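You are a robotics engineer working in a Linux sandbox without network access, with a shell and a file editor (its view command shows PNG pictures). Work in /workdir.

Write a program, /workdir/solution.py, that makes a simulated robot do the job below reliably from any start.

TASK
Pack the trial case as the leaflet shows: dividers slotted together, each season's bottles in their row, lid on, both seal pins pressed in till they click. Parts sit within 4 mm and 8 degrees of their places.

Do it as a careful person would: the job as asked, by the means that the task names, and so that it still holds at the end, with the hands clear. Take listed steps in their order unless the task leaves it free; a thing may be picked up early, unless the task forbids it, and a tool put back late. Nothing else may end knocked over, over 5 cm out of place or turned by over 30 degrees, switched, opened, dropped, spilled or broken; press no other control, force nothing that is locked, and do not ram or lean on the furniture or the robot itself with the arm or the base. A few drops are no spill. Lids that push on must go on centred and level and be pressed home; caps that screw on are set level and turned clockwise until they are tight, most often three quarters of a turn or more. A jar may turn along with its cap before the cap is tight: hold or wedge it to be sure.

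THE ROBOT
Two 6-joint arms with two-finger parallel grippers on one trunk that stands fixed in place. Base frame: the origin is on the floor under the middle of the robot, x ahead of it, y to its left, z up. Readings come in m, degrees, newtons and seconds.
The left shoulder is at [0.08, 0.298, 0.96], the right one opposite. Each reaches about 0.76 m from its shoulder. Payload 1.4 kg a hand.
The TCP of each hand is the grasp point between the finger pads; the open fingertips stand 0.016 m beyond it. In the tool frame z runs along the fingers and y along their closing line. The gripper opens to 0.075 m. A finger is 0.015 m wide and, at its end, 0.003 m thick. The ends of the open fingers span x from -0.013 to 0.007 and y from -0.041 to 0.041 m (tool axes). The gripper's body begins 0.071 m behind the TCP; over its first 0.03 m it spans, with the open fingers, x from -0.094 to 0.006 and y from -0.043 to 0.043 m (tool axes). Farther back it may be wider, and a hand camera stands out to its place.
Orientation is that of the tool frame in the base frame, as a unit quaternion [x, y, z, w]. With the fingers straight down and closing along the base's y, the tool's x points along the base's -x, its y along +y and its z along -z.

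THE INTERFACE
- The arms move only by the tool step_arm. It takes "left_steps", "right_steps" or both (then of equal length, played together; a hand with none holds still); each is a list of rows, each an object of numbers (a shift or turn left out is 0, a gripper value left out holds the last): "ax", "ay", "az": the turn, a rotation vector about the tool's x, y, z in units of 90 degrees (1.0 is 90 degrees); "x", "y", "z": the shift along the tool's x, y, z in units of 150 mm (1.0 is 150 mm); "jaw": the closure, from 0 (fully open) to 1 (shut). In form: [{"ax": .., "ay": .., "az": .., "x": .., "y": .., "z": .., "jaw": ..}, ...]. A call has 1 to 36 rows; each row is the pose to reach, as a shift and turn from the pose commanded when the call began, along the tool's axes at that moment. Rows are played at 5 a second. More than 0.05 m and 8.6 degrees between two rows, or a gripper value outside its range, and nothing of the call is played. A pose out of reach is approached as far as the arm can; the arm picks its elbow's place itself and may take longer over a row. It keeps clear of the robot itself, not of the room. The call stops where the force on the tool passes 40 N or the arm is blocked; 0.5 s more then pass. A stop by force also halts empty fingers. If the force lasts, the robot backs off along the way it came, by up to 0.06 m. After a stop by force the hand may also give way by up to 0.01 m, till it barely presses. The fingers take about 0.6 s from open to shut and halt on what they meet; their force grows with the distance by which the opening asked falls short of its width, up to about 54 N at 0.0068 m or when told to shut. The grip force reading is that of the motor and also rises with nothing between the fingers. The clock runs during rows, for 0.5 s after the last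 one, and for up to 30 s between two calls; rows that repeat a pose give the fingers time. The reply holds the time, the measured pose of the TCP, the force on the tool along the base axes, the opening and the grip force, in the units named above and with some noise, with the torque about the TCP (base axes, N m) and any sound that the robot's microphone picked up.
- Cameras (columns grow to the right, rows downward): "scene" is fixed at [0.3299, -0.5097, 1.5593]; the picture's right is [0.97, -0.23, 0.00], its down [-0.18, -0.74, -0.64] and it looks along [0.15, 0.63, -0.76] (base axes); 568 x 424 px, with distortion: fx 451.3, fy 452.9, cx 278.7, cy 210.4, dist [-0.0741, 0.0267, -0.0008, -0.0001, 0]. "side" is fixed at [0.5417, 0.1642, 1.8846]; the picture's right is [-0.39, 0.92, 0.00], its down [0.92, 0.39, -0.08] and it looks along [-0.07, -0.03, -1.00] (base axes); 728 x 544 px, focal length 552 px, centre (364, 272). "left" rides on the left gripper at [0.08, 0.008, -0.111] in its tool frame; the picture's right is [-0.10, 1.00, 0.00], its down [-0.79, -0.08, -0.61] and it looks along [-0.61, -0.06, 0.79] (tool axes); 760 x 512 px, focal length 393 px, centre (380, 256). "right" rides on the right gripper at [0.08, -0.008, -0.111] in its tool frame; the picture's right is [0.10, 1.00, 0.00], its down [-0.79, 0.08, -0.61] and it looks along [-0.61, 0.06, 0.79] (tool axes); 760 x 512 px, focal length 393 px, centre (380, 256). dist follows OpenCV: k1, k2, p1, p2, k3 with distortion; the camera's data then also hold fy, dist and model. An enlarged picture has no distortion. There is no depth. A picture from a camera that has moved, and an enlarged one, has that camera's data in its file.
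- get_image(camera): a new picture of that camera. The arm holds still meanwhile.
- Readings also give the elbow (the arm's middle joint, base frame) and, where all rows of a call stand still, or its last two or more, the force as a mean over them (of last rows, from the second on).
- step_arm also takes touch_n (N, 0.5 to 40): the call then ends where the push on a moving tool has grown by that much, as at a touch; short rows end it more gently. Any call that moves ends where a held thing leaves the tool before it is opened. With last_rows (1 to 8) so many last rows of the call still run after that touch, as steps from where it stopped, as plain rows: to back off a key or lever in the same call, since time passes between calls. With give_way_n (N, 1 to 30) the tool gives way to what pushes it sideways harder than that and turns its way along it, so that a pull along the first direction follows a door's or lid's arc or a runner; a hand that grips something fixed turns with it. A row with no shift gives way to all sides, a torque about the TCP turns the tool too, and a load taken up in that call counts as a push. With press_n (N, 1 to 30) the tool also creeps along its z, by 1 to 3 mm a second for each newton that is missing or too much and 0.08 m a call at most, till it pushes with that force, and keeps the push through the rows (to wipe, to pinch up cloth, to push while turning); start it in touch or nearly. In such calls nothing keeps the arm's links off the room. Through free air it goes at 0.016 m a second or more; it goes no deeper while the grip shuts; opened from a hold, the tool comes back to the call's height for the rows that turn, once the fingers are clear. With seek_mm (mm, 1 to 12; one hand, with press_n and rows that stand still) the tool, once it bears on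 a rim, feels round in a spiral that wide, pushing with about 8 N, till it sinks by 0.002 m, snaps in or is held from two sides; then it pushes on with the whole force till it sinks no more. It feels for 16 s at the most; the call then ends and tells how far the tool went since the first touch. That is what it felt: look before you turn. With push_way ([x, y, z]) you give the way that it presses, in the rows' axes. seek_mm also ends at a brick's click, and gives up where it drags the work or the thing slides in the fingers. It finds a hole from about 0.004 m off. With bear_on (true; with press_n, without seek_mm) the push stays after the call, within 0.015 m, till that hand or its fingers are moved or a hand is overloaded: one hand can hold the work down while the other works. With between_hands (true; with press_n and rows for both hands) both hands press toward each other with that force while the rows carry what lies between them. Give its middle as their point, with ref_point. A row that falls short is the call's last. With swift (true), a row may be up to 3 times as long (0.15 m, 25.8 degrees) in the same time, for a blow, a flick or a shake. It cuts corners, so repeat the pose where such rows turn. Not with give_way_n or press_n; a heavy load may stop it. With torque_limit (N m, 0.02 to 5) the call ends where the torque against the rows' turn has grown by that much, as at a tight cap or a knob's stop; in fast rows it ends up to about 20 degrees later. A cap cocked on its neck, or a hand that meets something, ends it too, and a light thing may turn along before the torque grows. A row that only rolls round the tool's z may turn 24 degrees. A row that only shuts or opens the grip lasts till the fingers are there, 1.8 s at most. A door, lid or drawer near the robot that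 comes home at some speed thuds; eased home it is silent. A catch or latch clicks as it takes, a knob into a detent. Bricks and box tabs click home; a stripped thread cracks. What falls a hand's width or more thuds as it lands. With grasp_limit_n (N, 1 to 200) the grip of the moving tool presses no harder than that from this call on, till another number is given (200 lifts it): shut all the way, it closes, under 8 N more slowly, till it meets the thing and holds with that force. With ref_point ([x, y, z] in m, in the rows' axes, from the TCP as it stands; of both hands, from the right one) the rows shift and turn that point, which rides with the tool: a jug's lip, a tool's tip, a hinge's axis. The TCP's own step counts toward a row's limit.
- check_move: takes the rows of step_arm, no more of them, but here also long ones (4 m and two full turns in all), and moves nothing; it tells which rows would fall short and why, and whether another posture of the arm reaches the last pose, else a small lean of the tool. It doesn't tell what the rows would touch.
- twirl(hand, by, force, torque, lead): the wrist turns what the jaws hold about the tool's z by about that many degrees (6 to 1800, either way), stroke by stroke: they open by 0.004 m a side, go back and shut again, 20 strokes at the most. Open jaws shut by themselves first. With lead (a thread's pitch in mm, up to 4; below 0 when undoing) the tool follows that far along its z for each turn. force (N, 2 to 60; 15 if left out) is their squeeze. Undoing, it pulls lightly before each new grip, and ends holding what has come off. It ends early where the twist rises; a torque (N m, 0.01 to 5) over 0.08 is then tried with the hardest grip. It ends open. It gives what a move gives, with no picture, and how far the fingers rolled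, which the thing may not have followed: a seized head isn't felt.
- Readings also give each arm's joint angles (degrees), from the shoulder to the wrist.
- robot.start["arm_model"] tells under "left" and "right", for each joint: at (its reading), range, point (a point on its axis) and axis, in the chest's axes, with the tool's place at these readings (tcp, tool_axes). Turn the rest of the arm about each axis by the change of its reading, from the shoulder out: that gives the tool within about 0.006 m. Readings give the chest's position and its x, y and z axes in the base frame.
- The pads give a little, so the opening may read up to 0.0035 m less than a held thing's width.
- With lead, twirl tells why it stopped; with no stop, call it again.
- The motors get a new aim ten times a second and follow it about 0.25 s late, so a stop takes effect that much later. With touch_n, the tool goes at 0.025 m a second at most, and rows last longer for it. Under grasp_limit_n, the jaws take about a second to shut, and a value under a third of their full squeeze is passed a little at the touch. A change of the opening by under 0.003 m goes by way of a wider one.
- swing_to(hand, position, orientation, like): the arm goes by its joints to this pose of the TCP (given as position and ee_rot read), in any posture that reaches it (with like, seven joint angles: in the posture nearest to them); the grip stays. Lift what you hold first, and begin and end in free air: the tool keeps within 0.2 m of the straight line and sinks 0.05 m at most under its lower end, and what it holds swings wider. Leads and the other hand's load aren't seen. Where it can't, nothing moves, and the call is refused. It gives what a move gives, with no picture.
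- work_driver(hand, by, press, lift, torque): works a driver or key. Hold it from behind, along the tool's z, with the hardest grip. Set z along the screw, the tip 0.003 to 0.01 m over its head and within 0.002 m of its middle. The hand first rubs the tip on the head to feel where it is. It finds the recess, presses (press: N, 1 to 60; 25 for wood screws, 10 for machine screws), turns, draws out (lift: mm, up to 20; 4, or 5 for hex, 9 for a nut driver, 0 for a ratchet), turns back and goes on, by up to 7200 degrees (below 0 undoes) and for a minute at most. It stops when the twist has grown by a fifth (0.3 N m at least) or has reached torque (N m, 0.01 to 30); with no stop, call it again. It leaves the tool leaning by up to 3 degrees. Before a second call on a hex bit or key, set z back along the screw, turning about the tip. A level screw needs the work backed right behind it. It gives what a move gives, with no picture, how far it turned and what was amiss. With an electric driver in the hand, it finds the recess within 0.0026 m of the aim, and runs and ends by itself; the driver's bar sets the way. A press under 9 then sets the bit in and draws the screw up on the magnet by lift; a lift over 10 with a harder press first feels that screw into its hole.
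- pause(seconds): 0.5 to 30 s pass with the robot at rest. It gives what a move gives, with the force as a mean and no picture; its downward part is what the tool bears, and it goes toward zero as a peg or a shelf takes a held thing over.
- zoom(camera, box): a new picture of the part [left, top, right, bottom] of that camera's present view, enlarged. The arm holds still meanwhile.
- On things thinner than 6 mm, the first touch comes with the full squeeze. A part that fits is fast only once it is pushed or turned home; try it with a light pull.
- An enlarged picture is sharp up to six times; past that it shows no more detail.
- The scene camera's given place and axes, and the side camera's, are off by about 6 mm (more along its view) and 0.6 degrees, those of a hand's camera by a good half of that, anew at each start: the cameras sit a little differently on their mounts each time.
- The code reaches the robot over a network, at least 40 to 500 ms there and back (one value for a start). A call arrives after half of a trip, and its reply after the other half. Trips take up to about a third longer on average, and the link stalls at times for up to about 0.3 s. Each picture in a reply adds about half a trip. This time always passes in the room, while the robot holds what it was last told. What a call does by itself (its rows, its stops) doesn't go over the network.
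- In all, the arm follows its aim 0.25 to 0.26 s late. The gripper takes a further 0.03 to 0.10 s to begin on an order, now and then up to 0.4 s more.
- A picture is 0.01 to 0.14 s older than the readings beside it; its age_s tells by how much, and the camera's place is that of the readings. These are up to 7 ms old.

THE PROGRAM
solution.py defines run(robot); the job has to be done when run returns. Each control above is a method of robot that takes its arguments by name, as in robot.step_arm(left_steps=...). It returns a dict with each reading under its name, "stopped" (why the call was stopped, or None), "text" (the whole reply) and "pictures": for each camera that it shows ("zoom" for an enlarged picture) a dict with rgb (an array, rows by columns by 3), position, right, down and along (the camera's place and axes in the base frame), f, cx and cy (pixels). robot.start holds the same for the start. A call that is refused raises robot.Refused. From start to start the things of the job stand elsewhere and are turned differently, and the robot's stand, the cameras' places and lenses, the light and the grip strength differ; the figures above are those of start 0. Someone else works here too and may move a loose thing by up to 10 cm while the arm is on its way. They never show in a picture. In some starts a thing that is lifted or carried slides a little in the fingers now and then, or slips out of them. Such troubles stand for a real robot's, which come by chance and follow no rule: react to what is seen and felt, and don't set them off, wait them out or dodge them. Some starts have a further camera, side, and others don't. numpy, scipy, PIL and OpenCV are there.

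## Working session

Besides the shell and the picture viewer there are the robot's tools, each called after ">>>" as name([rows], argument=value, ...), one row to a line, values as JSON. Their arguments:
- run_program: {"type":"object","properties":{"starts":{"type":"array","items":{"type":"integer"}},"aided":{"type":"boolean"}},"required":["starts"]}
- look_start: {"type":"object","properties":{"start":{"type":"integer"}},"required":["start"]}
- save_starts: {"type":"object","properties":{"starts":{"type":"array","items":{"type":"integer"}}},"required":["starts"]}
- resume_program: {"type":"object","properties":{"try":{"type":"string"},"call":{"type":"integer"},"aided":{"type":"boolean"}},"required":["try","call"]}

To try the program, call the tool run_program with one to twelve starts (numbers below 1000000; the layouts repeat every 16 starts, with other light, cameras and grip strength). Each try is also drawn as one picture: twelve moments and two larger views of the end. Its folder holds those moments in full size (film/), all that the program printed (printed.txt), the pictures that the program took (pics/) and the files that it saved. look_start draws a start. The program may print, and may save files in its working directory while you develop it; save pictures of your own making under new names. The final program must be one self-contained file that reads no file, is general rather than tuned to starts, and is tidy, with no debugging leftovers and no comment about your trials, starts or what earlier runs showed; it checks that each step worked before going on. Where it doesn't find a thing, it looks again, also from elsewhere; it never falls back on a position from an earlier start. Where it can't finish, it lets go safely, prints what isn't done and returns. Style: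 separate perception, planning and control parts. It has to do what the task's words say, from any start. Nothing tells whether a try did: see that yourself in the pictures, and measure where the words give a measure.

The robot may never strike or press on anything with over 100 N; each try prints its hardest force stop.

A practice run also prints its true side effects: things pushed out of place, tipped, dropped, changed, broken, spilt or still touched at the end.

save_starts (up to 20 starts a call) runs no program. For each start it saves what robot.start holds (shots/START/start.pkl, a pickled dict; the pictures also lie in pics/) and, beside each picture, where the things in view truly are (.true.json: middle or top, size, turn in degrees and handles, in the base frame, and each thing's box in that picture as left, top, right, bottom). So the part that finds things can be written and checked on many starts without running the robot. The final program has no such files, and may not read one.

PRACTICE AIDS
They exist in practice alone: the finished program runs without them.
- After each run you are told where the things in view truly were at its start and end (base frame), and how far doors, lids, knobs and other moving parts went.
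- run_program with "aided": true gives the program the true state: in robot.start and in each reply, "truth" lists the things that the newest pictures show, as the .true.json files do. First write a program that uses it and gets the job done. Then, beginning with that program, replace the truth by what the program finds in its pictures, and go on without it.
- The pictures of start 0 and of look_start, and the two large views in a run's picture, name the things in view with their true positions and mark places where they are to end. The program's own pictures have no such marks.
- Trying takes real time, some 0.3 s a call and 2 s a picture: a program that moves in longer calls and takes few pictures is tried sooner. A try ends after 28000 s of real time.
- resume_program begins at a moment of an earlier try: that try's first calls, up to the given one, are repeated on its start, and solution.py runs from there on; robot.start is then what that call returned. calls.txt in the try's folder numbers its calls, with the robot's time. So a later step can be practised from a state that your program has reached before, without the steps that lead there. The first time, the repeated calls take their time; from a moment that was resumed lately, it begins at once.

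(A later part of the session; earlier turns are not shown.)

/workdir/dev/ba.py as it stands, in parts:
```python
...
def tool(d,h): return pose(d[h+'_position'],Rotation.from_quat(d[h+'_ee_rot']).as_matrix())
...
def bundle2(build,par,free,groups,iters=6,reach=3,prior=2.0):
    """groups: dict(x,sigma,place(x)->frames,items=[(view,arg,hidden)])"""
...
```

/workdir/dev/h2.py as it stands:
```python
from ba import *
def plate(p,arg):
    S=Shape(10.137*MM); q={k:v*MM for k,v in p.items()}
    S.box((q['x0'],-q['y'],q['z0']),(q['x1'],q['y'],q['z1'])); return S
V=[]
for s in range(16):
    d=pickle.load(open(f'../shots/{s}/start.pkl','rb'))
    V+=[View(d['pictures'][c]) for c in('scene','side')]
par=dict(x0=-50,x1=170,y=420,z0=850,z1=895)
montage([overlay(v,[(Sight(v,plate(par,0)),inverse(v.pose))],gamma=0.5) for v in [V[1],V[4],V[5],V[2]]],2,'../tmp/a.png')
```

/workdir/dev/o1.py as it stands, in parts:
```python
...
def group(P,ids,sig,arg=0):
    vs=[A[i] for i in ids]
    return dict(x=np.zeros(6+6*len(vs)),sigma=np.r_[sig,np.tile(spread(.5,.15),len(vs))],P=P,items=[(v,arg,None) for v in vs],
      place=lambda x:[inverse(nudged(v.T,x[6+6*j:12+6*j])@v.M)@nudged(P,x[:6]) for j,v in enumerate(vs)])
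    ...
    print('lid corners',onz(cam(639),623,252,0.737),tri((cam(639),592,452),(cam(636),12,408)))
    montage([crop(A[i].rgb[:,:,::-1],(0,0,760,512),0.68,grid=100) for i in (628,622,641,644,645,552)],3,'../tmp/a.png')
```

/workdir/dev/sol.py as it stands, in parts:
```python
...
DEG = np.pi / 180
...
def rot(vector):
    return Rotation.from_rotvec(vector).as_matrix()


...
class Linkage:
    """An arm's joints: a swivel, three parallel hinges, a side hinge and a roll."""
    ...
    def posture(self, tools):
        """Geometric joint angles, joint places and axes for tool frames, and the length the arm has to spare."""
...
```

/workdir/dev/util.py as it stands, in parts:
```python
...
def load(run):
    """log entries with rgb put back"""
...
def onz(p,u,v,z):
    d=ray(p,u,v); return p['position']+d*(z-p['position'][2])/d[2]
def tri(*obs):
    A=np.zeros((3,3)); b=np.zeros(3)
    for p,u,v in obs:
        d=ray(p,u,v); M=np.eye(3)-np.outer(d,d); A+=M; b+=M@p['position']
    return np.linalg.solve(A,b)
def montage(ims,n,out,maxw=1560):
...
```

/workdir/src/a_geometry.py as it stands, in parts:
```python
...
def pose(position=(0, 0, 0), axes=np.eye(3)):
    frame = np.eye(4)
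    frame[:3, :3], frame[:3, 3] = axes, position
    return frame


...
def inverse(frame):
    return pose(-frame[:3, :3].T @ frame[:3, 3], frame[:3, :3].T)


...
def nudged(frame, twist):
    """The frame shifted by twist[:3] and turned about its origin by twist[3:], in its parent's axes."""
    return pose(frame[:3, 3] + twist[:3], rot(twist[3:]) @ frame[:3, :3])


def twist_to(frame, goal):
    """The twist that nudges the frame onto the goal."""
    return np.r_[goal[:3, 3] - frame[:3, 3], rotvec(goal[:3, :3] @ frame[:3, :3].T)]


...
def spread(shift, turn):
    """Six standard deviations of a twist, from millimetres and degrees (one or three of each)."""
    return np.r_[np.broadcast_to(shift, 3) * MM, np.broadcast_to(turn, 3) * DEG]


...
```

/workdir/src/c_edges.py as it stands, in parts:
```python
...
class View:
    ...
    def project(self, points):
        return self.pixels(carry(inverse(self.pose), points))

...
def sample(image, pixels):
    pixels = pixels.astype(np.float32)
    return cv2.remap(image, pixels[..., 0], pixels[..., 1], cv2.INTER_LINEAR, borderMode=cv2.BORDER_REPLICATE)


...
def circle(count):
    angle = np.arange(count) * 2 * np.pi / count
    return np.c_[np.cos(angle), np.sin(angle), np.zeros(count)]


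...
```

View /workdir/tmp/a.png

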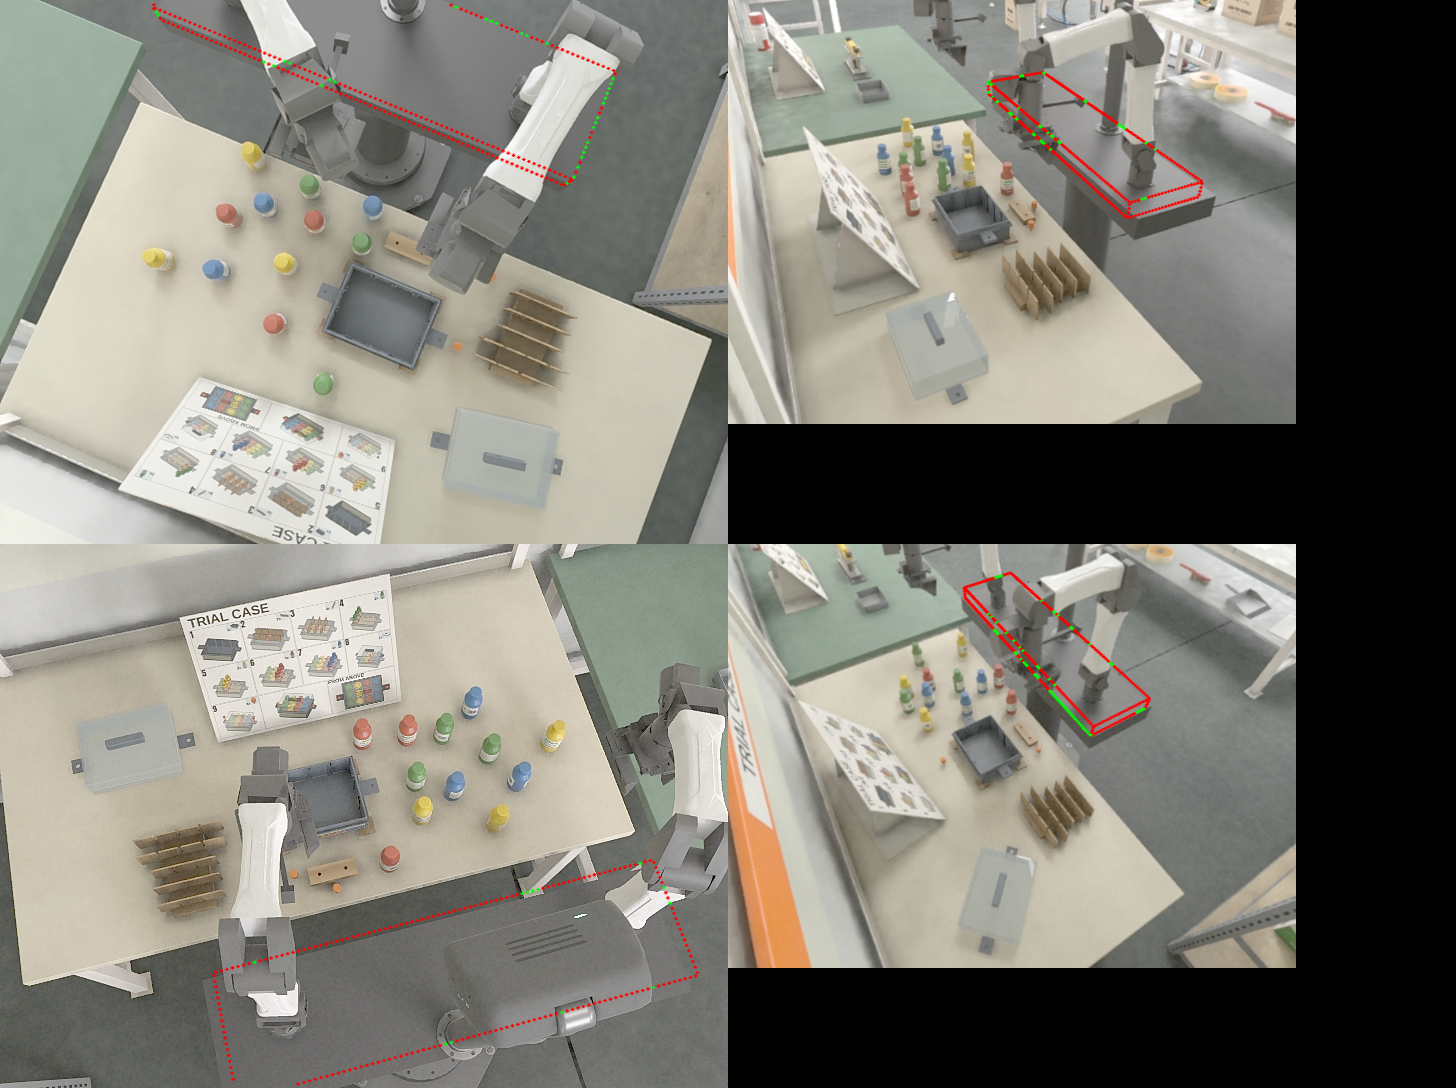

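```bash
cd /workdir/dev; cat >> h2.py <<'E'
par=dict(x0=-80,x1=165,y=450,z0=820,z1=880)
G=[dict(x=np.zeros(6),sigma=spread(1,.1),place=lambda x,v=v:[inverse(nudged(v.pose,x))],items=[(v,0,None)]) for v in V]
bundle2(plate,par,list(par),G,iters=8,reach=12,prior=30)
for g in G: g['sigma']=spread(5,.5)
bundle2(plate,par,list(par),G,iters=8,reach=5,prior=30)
E
python3 h2.py; python3 - <<'E'
import pickle
d=pickle.load(open('/workdir/shots/0/start.pkl','rb'))
print(d['arm_model']['left']); print(d.keys()); print(d['text'][:1500])
E
```

```text
support 0.529 x0=-74.32(0.47) x1=166.10(0.40) y=442.77(0.25) z0=802.13(0.69) z1=865.01(0.64)
support 0.592 x0=-73.90(1.63) x1=166.29(1.43) y=442.08(0.60) z0=801.52(2.03) z1=864.35(1.92)
{'at': [5.95, 9.69, 0.0, 95.15, 75.31, 90.25, 6.06], 'range': [[-148.0, 173.0], [-88.0, 118.0], [0.0, 0.0], [2.0, 175.0], [-88.0, 88.0], [2.0, 178.0], [-118.0, 118.0]], 'point': [[0.06, 0.3, -0.0409], [0.0799, 0.2979, 0.0], [0.0799, 0.2979, 0.0], [0.1241, 0.2933, 0.2602], [0.3749, 0.2672, 0.2555], [0.414, 0.2631, 0.1813], [0.3747, 0.2674, 0.1462]], 'axis': [[0.0, 0.0, -1.0], [0.1036, 0.9946, 0.0], [0.0, 0.0, 0.0], [0.1036, 0.9946, 0.0], [0.1036, 0.9946, 0.0], [0.9946, -0.1036, -0.0028], [0.0023, -0.0046, 1.0]], 'slides': [False, False, False, False, False, False, False], 'tcp': [0.3304, 0.2679, 0.0153], 'tool_axes': [[-1.0, -0.002, 0.0023], [-0.002, 1.0, 0.0046], [-0.0023, 0.0046, -1.0]]}
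dict_keys(['stopped', 'text', 'clock', 'left_position', 'left_ee_rot', 'left_wrist_force', 'left_torque', 'left_width', 'left_finger_force', 'left_joint angles', 'left_elbow', 'right_position', 'right_ee_rot', 'right_wrist_force', 'right_torque', 'right_width', 'right_finger_force', 'right_joint angles', 'right_elbow', 'chest position', 'chest axes', 'pictures', 'arm_model'])
clock: 0.0
left_position: [0.3305, 0.2678, 0.9754]
left_ee_rot: [-0.001, 1.0, 0.003, -0.001]
left_wrist_force: [-0.8, -0.2, -0.8]
left_torque: [0.01, 0.02, -0.01]
left_width: 0.0749
left_finger_force: 0.0
left_joint angles: [5.9, 9.7, 0.0, 95.2, 75.3, 90.2, 6.1]
left_elbow: [0.1242, 0.2928, 1.22]
right_position: [0.2723, -0.0141, 0.9745]
right_ee_rot: [-0.001, 1.0, 0.0, -0.001]
right_wrist_force: [0.0, -0.2, 0.0]
right_torque: [-0.01, 0.03, -0.02]
right_width: 0.0749
right_finger_force: 0.1
right_joint angles: [48.1, 25.2, 0.0, 74.9, 79.9, 89.9, 48.0]
right_elbow: [0.148, -0.201, 1.1991]
chest position: [0.0, 0.0001, 0.9601]
chest axes: [[1.0, 0.0, 0.0], [0.0, 1.0, 0.0], [0.0, 0.0, 1.0]]
```

```bash
cd /workdir
cd dev; cat > k2.py <<'E'
from ba import *
import sys
for run in ('005_start0','005_start1','006_start2'):
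    log=load('../runs/'+run); L=Linkage(log[0][2],'left'); cmd=tool(log[0][2],'left'); q0=L.posture(cmd)[0]; print(run)
    for n,k,d in log[1:]:
        if n=='step_arm' and 'left_steps' in k:
            r=k['left_steps'][-1]; cmd=cmd@pose(np.array([r[a] for a in 'xyz'])*.15,rot(np.array([r['a'+a] for a in 'xyz'])*np.pi/2))
            T=tool(d,'left'); q=L.posture(T)[0]; qc=L.posture(cmd)[0]
            print(((q-q0)/DEG).round(1),((q-qc)/DEG).round(2),(twist_to(cmd,T)/spread(1,1))[:3].round(1),d['left_wrist_force']); q0=q
E
python3 k2.py | head -70
```

```text
005_start0
[ -2.   17.9 -14.7 -18.1  -1.7  -1.9] [ 0.32 -0.29 -0.03  0.36  0.17  0.06] [-1.  2.  2.] [-1.7, 1.3, -1.0]
[  0.9  27.6 -33.8  21.4   1.7   0.9] [-0.1   0.39 -0.64  0.64 -0.3   0.02] [-0.6  0.2 -0.1] [-0.6, 0.5, 1.0]
[ -0.4 -18.   31.2 -28.2  -1.4  -0.3] [ 0.25  0.65 -0.62  0.23  0.33  0.21] [ 1.4  1.  -2. ] [2.7, -0.3, 0.7]
[ -1.  -12.8  23.  -25.2  -2.5  -0.2] [ 0.12  0.28 -0.07 -0.14  0.15 -0.04] [ 0.6  0.4 -1.5] [0.5, -0.5, 0.6]
[  0.9  11.7 -18.7   6.7   0.4   0.8] [-0.12 -0.61  0.83 -0.35  0.   -0.24] [-2.1 -1.   0.9] [-2.0, 0.0, -0.2]
[  0.9   4.6 -11.1  29.2  -3.7 -38.9] [-0.29 -0.88  1.24 -0.67 -0.18  0.29] [-2.3 -1.3  1.1] [-1.6, 1.1, -0.9]
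[  4.4  -9.4  18.1 -11.2   7.  -46.5] [-0.07  0.12  0.38 -0.24  0.01  0.01] [-1.3 -0.5 -2.6] [2.0, -0.5, -0.4]
[ -6.2  10.3 -19.4  10.    5.6 123.1] [ 0.23 -0.1   0.09 -0.21  0.08 -0.01] [0.8 1.4 0.3] [1.7, 0.1, 0.8]
[-1.  -0.2  0.7  6.7  4.4 49.1] [ 0.11  0.05  0.36 -0.31 -0.17 -0.29] [-0.5  1.4 -1.9] [0.1, -0.1, -0.4]
[-4.2 -2.4  9.  -4.5 -9.4 -3.7] [ 0.28  0.22  0.36 -0.14  0.27  0.29] [-1.3  1.7 -3.2] [0.6, 1.1, -0.2]
[  6.3   7.2 -14.5   4.5  14.4   6. ] [-0.05 -1.12  1.84 -1.13 -0.18 -0.1 ] [-2.2  0.4  0.6] [-2.3, 0.0, -0.1]
[  5.5  -9.6  17.6 -20.5 -14.8 -83.7] [-0.06  0.1   0.42 -0.34  0.39  0.35] [-1.  -1.3 -2.5] [1.8, 0.0, -0.1]
[-11.5   2.4  -4.6   2.   -2.8 -11.3] [ 0.13 -0.51  0.77 -0.69  0.57  0.42] [-0.4 -0.2  0.5] [-2.2, 0.6, -0.2]
[  5.8  -0.9  11.7 -20.4  -0.2   5.6] [ 0.13  0.14 -0.18  0.2   0.16 -0.03] [-0.   0.6 -0.4] [1.4, 0.6, 0.6]
[ -0.1  -1.8 -10.4  22.1   1.1  -0.4] [ 0.07 -0.35  0.84 -0.31  0.04  0.06] [-2.4  0.8 -1.2] [-0.2, 0.2, -0.9]
[-0.1  0.  -0.5  0.5 -0.1 -0.1] [-0.01 -0.35  0.37  0.17 -0.09  0.  ] [-2.1  0.5  0.8] [-1.8, -0.3, -0.6]
[16.6 -8.7  8.1 15.3  2.2 16.4] [-0.1   0.37 -0.02 -0.33  0.11  0.02] [ 1.3 -0.7 -2.3] [0.5, 0.0, -0.5]
[ 16.4  11.5 -12.8  -7.8   4.   15.9] [-0.02 -0.06  0.03 -0.01 -0.11 -0.02] [-0.1  0.1  0.3] [-3.2, -1.6, -0.1]
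[  9.7 -22.2  47.2 -41.   12.5   6.4] [ 0.24  0.64 -0.33 -0.    0.09  0.27] [-0.   1.8 -2.3] [1.4, 0.6, -1.0]
[ -9.8  20.2 -37.7  19.4  -6.1  -8. ] [ 0.24 -0.58  0.83 -0.47  0.25  0.4 ] [-1.9  0.8  0.8] [-1.6, -0.6, -0.8]
[ -6.7  10.  -22.2  35.4 -10.3  85.1] [ 0.11  0.24 -0.38  0.19  0.15 -0.05] [ 0.3  0.6 -0.3] [0.6, 0.8, 0.6]
[-0.2  2.9  3.3 -6.3 -0.1 -0.1] [ 0.13 -0.31 -0.07  0.33  0.1   0.13] [-0.6  0.6  2.7] [0.4, 1.3, 0.9]
[-0.  -0.3 -7.4  8.4  0.  -0. ] [ 0.1   0.88 -0.92  0.76  0.11  0.1 ] [-0.5  0.4 -3.1] [0.4, 0.2, -1.1]
[  0.6  15.2 -29.3  12.8  -0.1 -55.4] [ -8.88   1.61  -3.14   0.95  -0.01 115.2 ] [-1.5 -1.7 -0.3] [1.4, 0.6, 1.0]
[ -5.  -27.7  42.6  -0.8  25.5  64. ] [ -6.78 -33.1   56.81  19.82  25.28 116.42] [-198.9 -161.8   -5.5] [-1.4, 0.1, -0.7]
[ 0.  -0.4  0.4 -0.3 -0.2 -0.1] [ 21.5    0.21  -7.37  35.37  27.3  124.28] [-49.7 118.8  35. ] [3.6, 1.4, 0.6]
[-0.  -0.2  0.4 -0.2 -0.1 -0. ] [ 21.44  -0.18  -6.63  35.05  27.2  124.22] [-51.5 118.6  34.5] [1.0, 0.7, 1.1]
[-0. -0.  0. -0.  0.  0.] [ 21.37  -0.43  -6.22  34.89  27.22 124.25] [-52.5 118.2  34.5] [1.1, 0.8, -0.1]
[-0.1 -0.1  0.2 -0.2  0.1 -0. ] [ 21.28  -0.79  -5.59  34.54  27.3  124.22] [-53.5 117.4  34.3] [-2.2, -0.9, 0.1]
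[-0.2 -0.1  0.   0.1 -0.1 -0.1] [ 21.09  -1.16  -5.15  34.48  27.24 124.12] [-54.9 116.3  35. ] [2.3, 1.1, 1.7]
[-0.1 -0.1  0.4 -0.3 -0.  -0. ] [ 20.98  -1.51  -4.35  33.99  27.23 124.08] [-56.2 115.6  34. ] [1.8, 1.0, 0.4]
[-0.1 -0.1  0.1 -0.   0.   0. ] [ 20.85  -1.86  -3.84  33.82  27.23 124.11] [-57.4 114.7  34.3] [1.6, 2.0, 0.6]
[ 0.  0. -0. -0. -0.  0.] [ 20.89  -1.61  -4.24  33.97  27.23 124.15] [-56.4 114.9  34.2] [1.6, 0.9, 0.4]
[ 0.1  0.   0.   0.  -0.   0.1] [ 20.96  -1.36  -4.62  34.13  27.22 124.23] [-55.5 115.3  34.1] [0.2, 0.3, -0.9]
[ 0.1  0.  -0.1  0.1  0.  -0.1] [ 21.08  -1.08  -5.12  34.36  27.22 124.18] [-54.5 116.   34.3] [0.2, -1.7, -0.2]
[ 0.1  0.  -0.1  0.   0.  -0. ] [ 21.16  -0.81  -5.57  34.56  27.24 124.19] [-53.5 116.4  34.3] [-0.3, -0.4, -0.5]
[ 0.1  0.  -0.   0.1 -0.   0.1] [ 21.23  -0.57  -6.    34.78  27.23 124.27] [-52.6 116.8  34.5] [-0.7, -0.9, 0.1]
[ 0.1  0.1 -0.1  0.1 -0.   0. ] [ 21.36  -0.26  -6.52  35.    27.21 124.31] [-51.5 117.7  34.5] [-1.9, 0.0, -0.3]
[ 0.1 -0.  -0.3  0.2  0.  -0. ] [ 21.53  -0.04  -7.17  35.31  27.26 124.28] [-50.1 118.7  35.8] [-2.5, -0.9, -0.4]
[ 0.1 -0.   0.  -0.2  0.1 -0.1] [ 21.67   0.15  -7.5   35.3   27.31 124.23] [-48.8 119.5  35.8] [-2.6, -1.5, -0.8]
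[-0.1  0.3 -0.4  0.  -0.1  0.1] [ 21.48   0.48  -7.98  35.36  27.23 124.18] [-47.2 118.6  35.5] [-1.3, -0.9, -1.0]
[-0.1  0.1 -0.2  0.  -0.   0. ] [ 21.28   0.6   -8.19  35.42  27.18 124.06] [-46.7 117.3  35.5] [-0.3, -0.9, 0.4]
[-0.1  0.2 -0.4  0.1  0.  -0.1] [ 21.05   0.86  -8.6   35.53  27.17 123.82] [-45.6 115.8  35.4] [-5.2, -1.8, -2.3]
[ 0.1  0.4 -0.7  0.3 -0.   0.1] [ 21.     1.31  -9.35  35.87  27.12 123.78] [-44.2 115.7  35.5] [-5.2, -1.8, -1.2]
[-0.   0.2 -0.4  0.2  0.   0.1] [ 20.85   1.55  -9.83  36.13  27.1  123.73] [-43.4 114.7  35.9] [-6.1, -1.6, -1.4]
[-0.1  0.2 -0.4  0.1  0.  -0.1] [ 20.63   1.76 -10.24  36.3   27.09 123.5 ] [-42.5 113.2  36.2] [-4.8, -1.5, -1.1]
[ 0.1 -0.   0.  -0.1 -0.1  0.1] [ 20.88   1.7  -10.16  36.22  27.05 123.74] [-42.5 115.3  36.2] [-0.2, -0.8, 0.0]
[0.1 0.  0.  0.1 0.  0. ] [ 21.08   1.68 -10.1   36.3   27.11 123.87] [-43.  116.6  36.2] [0.6, -0.7, 0.9]
[ 0.  -0.1  0.9 -0.3  0.  -0. ] [ 21.22   1.51  -9.11  36.01  27.16 123.98] [-45.9 116.9  33.4] [1.8, -1.6, 1.1]
[-0.  -0.   0.1 -0.   0.  -0. ] [ 21.34   1.44  -9.    35.96  27.2  124.09] [-46.  117.8  33.4] [1.3, -0.1, -0.5]
[-0.  -0.2  0.3 -0.1  0.  -0. ] [ 21.46   1.21  -8.7   35.87  27.23 124.21] [-46.7 118.6  33.7] [1.8, 0.7, 0.0]
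[ 0.1 -0.4  0.7 -0.4  0.1 -0. ] [ 21.64   0.79  -7.93  35.47  27.35 124.29] [-48.  119.4  33.4] [7.8, 2.0, 1.1]
[ 0.1 -0.2  0.2 -0.  -0.1 -0.1] [ 21.83   0.59  -7.65  35.43  27.29 124.31] [-49.  120.9  33.6] [3.2, 0.7, 0.4]
[0.  0.1 0.1 0.1 0.1 0.2] [ 22.     0.63  -7.5   35.5   27.4  124.64] [-49.7 121.7  32.8] [2.6, 0.2, -0.6]
[-0.  -0.1 -0.1  0.1  0.  -0. ] [ 21.98   0.6   -7.39  35.42  27.41 124.62] [-49.9 121.5  32.6] [-0.8, -0.5, -0.4]
[ 0.  -0.2  0.  -0.1 -0.1 -0.1] [ 22.02   0.48  -7.22  35.13  27.31 124.5 ] [-49.7 122.2  32.5] [-0.7, -0.7, -0.8]
[-0.   0.  -0.3  0.2  0.  -0. ] [ 22.     0.57  -7.37  35.18  27.31 124.48] [-49.4 122.1  32.5] [-0.6, -0.9, -0.8]
[ 0.  -0.  -0.1  0.1 -0.   0. ] [ 22.02   0.59  -7.28  35.08  27.31 124.49] [-49.5 122.2  32. ] [-0.6, -1.2, -0.9]
[-0.  -0.1 -0.1  0.3  0.1  0.1] [ 21.98   0.59  -7.2   35.13  27.37 124.58] [-50.  121.6  31.8] [-6.1, -3.0, -1.9]
[ 0.2  0.  -0.3  0.3 -0.   0. ] [ 22.18   0.67  -7.31  35.2   27.34 124.62] [-50.2 123.   31.7] [-6.6, -3.2, -2.6]
[-0.  -0.1 -0.   0.   0.1  0. ] [ 22.14   0.57  -7.49  35.42  27.43 124.65] [-50.  122.5  33.2] [0.7, -0.6, -0.5]
[-0.1  0.  -0.  -0.1 -0.1 -0.1] [ 22.08   0.54  -7.68  35.55  27.29 124.56] [-49.7 122.6  34.1] [1.1, 0.3, 0.4]
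[ 0.1  0.   0.3 -0.2  0.1  0.1] [ 22.17   0.5   -7.51  35.53  27.42 124.69] [-50.1 122.7  33.8] [1.6, -0.4, 0.4]
[-0.1 -0.   0.2 -0.3 -0.1 -0.1] [ 22.09   0.44  -7.49  35.47  27.29 124.57] [-49.9 122.6  34. ] [1.0, 0.1, 0.6]
[-0.  -0.   0.3 -0.4  0.1 -0. ] [ 22.05   0.37  -7.34  35.32  27.4  124.53] [-49.7 122.1  33.8] [1.9, 0.6, 0.6]
[ 0.1 -0.2  0.6 -0.3  0.   0.2] [ 22.11   0.14  -6.86  35.25  27.44 124.73] [-51.1 122.   33.5] [3.1, 0.3, 0.5]
[-0.1  0.1  0.2 -0.3  0.  -0.1] [ 22.06   0.17  -6.81  35.14  27.45 124.67] [-50.8 121.7  33. ] [0.5, -1.0, 2.0]
[-0.   0.1  0.2 -0.1 -0.  -0. ] [ 22.01   0.2   -6.75  35.19  27.4  124.65] [-51.2 121.4  32.6] [-3.9, -1.6, -1.1]
005_start1Traceback (most recent call last):
  File "/workdir/dev/k2.py", line 9, in <module>
    print(((q-q0)/DEG).round(1),((q-qc)/DEG).round(2),(twist_to(cmd,T)/spread(1,1))[:3].round(1),d['left_wrist_force']); q0=q
    ~~~~~^^^^^^^^^^^^^^^^^^^^^^^^^^^^^^^^^^^^^^^^^^^^^^^^^^^^^^^^^^^^^^^^^^^^^^^^^^^^^^^^^^^^^^^^^^^^^^^^^^^^^^^^^^^^^^
BrokenPipeError: [Errno 32] Broken pipe
```

```bash
cd /workdir/dev; cat > k3.py <<'E'
from ba import *
for run in ('005_start1',):
    log=load('../runs/'+run); d=log[0][2]; print(d['pictures']['left']); print(repr(d['left_position']),repr(d['left_ee_rot']))
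    cp=lambda p:pose(p['position'],np.column_stack([p[k] for k in('right','down','along')]))
    M=inverse(tool(d,'left'))@cp(d['pictures']['left']); cmd=tool(d,'left'); Ms=[]
    for i,(n,k,d) in enumerate(log[1:]):
        if 'left_position' in d: T=tool(d,'left'); t=d['clock']
        if n=='step_arm' and 'left_steps' in k:
            r=k['left_steps'][-1]; cmd=cmd@pose(np.array([r[a] for a in 'xyz'])*.15,rot(np.array([r['a'+a] for a in 'xyz'])*np.pi/2))
        if d['pictures'] and k['camera']=='left' and i<36:
            p=list(d['pictures'].values())[0]; print(n,t,p.get('age_s'),(twist_to(cmd,T)/spread(1,1)).round(1),(twist_to(T,cp(p)@inverse(M))/spread(1,1)).round(2)); Ms.append(inverse(T)@cp(p))
    print(np.median(Ms,0)); print(d['text'])
E
python3 k3.py
```

```text
{'position': array([0.1849, 0.2996, 1.1437]), 'right': array([0.0972, 0.9953, 0.0014]), 'down': array([ 0.7885, -0.0779,  0.6101]), 'along': array([ 0.6073, -0.0581, -0.7923]), 'f': 392.7, 'cx': 380.0, 'cy': 256.0, 'age_s': 0.034, 'file': '../runs/005_start1/pics/000_left.png'}
[0.2654, 0.2927, 1.0329] [-0.001, 1.0, 0.002, -0.001]
get_image 3.0 0.019 [ 2.3  0.7  2.5 -0.1 -0.3  0.2] [-0.33  0.03  0.21  0.03 -0.    0.11]
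get_image 4.6 0.029 [ 1.  -0.5  2.2  0.  -0.5 -0.1] [-0.28  0.04 -0.23  0.02 -0.02  0.11]
get_image 6.2 0.035 [-0.3  0.1 -0.6 -0.1  0.3 -0. ] [-0.45 -0.02  0.13  0.07 -0.01  0.03]
get_image 7.8 0.044 [-0.2  0.4 -0.4  0.   0.2  0. ] [-0.5  -0.03  0.19 -0.01  0.01  0.08]
get_image 9.4 0.03 [ 1.8 -1.7  0.3  0.  -0.4  0. ] [-0.39  0.04  0.16 -0.02 -0.03  0.07]
get_image 11.8 0.03 [-0.5 -1.3  0.7  0.1 -0.1 -0.1] [-0.47  0.43 -0.02  0.05  0.13  0.03]
get_image 14.4 0.037 [-0.1 -0.1 -1.1 -0.1  0.2 -0.2] [-1.06 -0.31 -0.29 -0.01  0.18  0.08]
get_image 19.2 0.048 [ 0.1  0.2 -1.6 -0.   0.1  0.4] [ 0.31 -0.03  0.31  0.   -0.05  0.03]
get_image 21.8 0.045 [-0.4  0.3 -1.1  0.3  0.1  0.2] [ 0.15 -0.93  0.39 -0.17 -0.05  0.13]
get_image 23.5 0.037 [-0.   0.4 -0.2  0.1  0.2 -0. ] [ 0.24 -1.02  0.05 -0.04 -0.09  0.02]
get_image 25.1 0.046 [ 0.2  0.5  1.   0.  -0.1  0.2] [ 0.18 -1.01  0.11 -0.05 -0.16  0.04]
get_image 28.7 0.037 [-0.1 -2.4  0.1 -0.1  0.2 -0.5] [-0.04  0.57  0.02 -0.01  0.01  0.17]
get_image 30.5 0.022 [-0.5 -0.5  0.4 -0.2 -0.1 -0.3] [-0.08  0.15  0.08  0.02 -0.05  0.04]
get_image 32.1 0.048 [ 0.8 -0.6  1.8  0.1 -0.3  0.2] [-0.14 -0.11 -0.04 -0.    0.01  0.05]
zoom 32.1 0.051 [ 0.8 -0.6  1.8  0.1 -0.3  0.2] [-0.14 -0.11 -0.04 -0.    0.01  0.05]
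get_image 33.9 0.034 [-1.5  0.  -2.2  0.1  0.4 -0.1] [-0.27  0.42  0.06 -0.03 -0.04  0.08]
get_image 35.5 0.02 [-1.4  0.3 -2.  -0.1  0.3 -0. ] [-0.19  0.43  0.18  0.07  0.02  0.06]
get_image 37.7 0.027 [-1.  -0.  -0.5 -0.1  0.2  0.2] [-0.08  0.36 -0.04  0.1  -0.07 -0.02]
[[-0.0984 -0.787  -0.6091  0.0809]
 [ 0.9952 -0.0767 -0.0612  0.0075]
 [ 0.0015 -0.6121  0.7907 -0.1106]
 [ 0.      0.      0.      1.    ]]
clock: 97.8
left_position: [0.408, 0.2855, 0.8791]
left_ee_rot: [-0.015, 0.991, 0.0, 0.131]
left_wrist_force: [-0.3, -0.3, 1.6]
left_torque: [-0.04, 0.04, 0.0]
left_width: 0.0746
left_finger_force: 0.0
left_joint angles: [2.3, 16.0, 0.0, 109.0, 39.9, 90.9, 4.0]
left_elbow: [0.1531, 0.296, 1.214]
right_position: [0.2697, -0.4002, 0.9754]
right_ee_rot: [0.001, 1.0, -0.002, -0.001]
right_wrist_force: [-0.4, 0.1, -0.1]
right_torque: [-0.03, -0.01, 0.01]
right_width: 0.075
right_finger_force: 0.0
right_joint angles: [-21.5, 0.2, 0.0, 105.5, 74.4, 90.2, -21.3]
right_elbow: [0.0791, -0.308, 1.224]
left joints allow a turn about the tool's z of: [130.0, -120.0]
chest position: [-0.0002, 0.0, 0.9601]
chest axes: [[1.0, 0.0, 0.0], [0.0, 1.0, 0.0], [0.0, 0.0, 1.0]]
```

```bash
cd /workdir/dev; cat o1.py; cat > o3.py <<'E'
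from o1 import *
ims=[]
for i,x0 in [(536,.443-.108-.0015),(540,.443-.108-.0015),(635,.443-.0015),(542,.443+.036-.0015)]:
    v=group(pose([.443,.44,.736]),[i],spread(5,.5))['items'][0][0]
    k=4; a=np.arange(-100*k,100*k)/k; z=np.arange(70*k,0,-1)/k; A,Z=np.meshgrid(a,z)
    P=np.stack([0*A+x0,.44+A*MM,.736+Z*MM],-1)
    im=sample(v.rgb,v.project(P))[:,:,::-1]; im=(255*(im/255.)**0.55).astype(np.uint8)
    for x in range(-90,100,10):
        cv2.putText(im,str(x),((x+100)*k-12,12),0,0.35,(0,0,255),1)
        for y in range(2,70,10): cv2.circle(im,((x+100)*k,(70-y)*k),1,(0,0,255),-1)
    ims.append(im)
montage(ims,2,'../tmp/a.png',1700)
E
python3 o3.py
```

```text
from c2 import *
import sys
c=pickle.load(open('kin2.pkl','rb'))
log,V6=views('../runs/006_start2',2); _,V5=views('../runs/005_start2',2); K=Linkage(log[0][2],'left')
def true(T):
    R=T[:3,:3]; Z=np.zeros((3,3))
    return nudged(T,np.c_[K.error_slopes(T)*np.array([1,1,1,3,2,4,.5,.5])*DEG,np.eye(6)[:,:3]*3*MM,np.block([[R,Z],[Z,R]])*spread(1,0.3)]@c)
A={}
for n,V in((600,V6),(500,V5)):
    for vs in V.values():
        for v in vs: v.T=true(v.T); v.pose=v.T@v.M; A[n+v.i]=v
def cam(i): v=A[i]; return dict(position=v.pose[:3,3],right=v.pose[:3,0],down=v.pose[:3,1],along=v.pose[:3,2],f=v.f,cx=v.centre[0]+.5,cy=v.centre[1]+.5)
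def group(P,ids,sig,arg=0):
    vs=[A[i] for i in ids]
    return dict(x=np.zeros(6+6*len(vs)),sigma=np.r_[sig,np.tile(spread(.5,.15),len(vs))],P=P,items=[(v,arg,None) for v in vs],
      place=lambda x:[inverse(nudged(v.T,x[6+6*j:12+6*j])@v.M)@nudged(P,x[:6]) for j,v in enumerate(vs)])
def show(G,build,par,pad=25,size=380):
    ims=[]
    for o in G:
        print('pose',nudged(o['P'],o['x'][:6])[:3,3],rotvec(nudged(o['P'],o['x'][:6])[:3,:3])/DEG)
        for (v,a,_),T in zip(o['items'],o['place'](o['x'])):
            s=Sight(v,build(par,a)); px=s.visible(T)[1]
            if len(px)<5: continue
            lo,hi=px.min(0)-pad,px.max(0)+pad
            ims.append(overlay(v,[(s,T)],k=size/max(hi-lo),box=(*lo,*hi)))
    return ims
if __name__=='__main__':
    print('pin1',tri((cam(521),205,82),(cam(515),765,48)),'pin2',tri((cam(521),167,226),(cam(515),609,201)))
    print('lid hole',onz(cam(639),535,391,0.741),onz(cam(507),585,274,0.741))
    print('lid corners',onz(cam(639),623,252,0.737),tri((cam(639),592,452),(cam(636),12,408)))
    montage([crop(A[i].rgb[:,:,::-1],(0,0,760,512),0.68,grid=100) for i in (628,622,641,644,645,552)],3,'../tmp/a.png')
```

View /workdir/tmp/a.png

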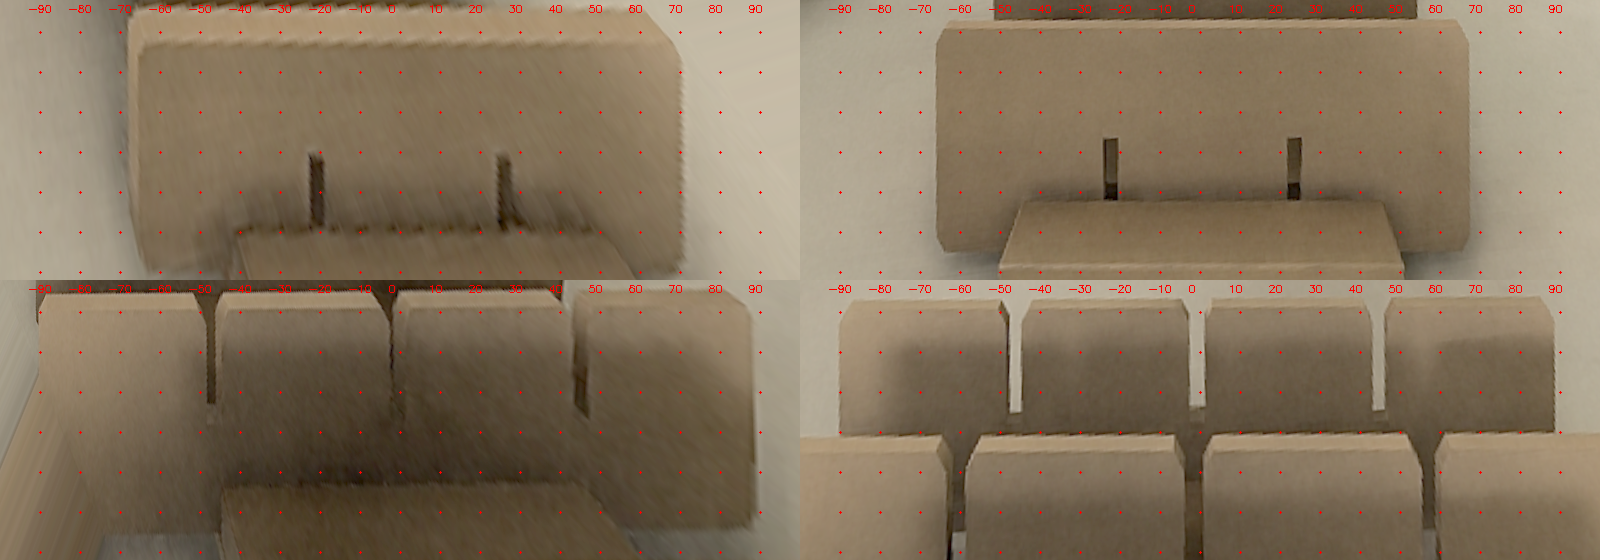

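```bash
cd /workdir/dev; cat > h3.py <<'E'
from ba import *
def P(s): return pickle.load(open(f'../shots/{s}/start.pkl','rb'))['pictures']
p=P(0)
print(tri((p['side'],201,377),(p['scene'],435,258)),tri((p['side'],395,438),(p['scene'],359,145)),tri((p['side'],120,488),(p['scene'],566,164)))
p=P(2)
print(tri((p['side'],219,741-544),(p['scene'],918-728,287)),tri((p['side'],180,617-544),(p['scene'],828-728,202)),tri((p['side'],389,575-544),(p['scene'],807-728,129)),onz(p['side'],400,701-544,.742))
E
python3 h3.py
```

```text
[ 0.7719 -0.0782  0.789 ] [0.7458 0.3176 0.759 ] [ 0.9351 -0.0784  1.0181]
[0.6783 0.3388 0.7588] [0.8226 0.3339 1.0288] [ 0.8196 -0.0758  1.0046] [ 0.684 -0.075  0.742]
```

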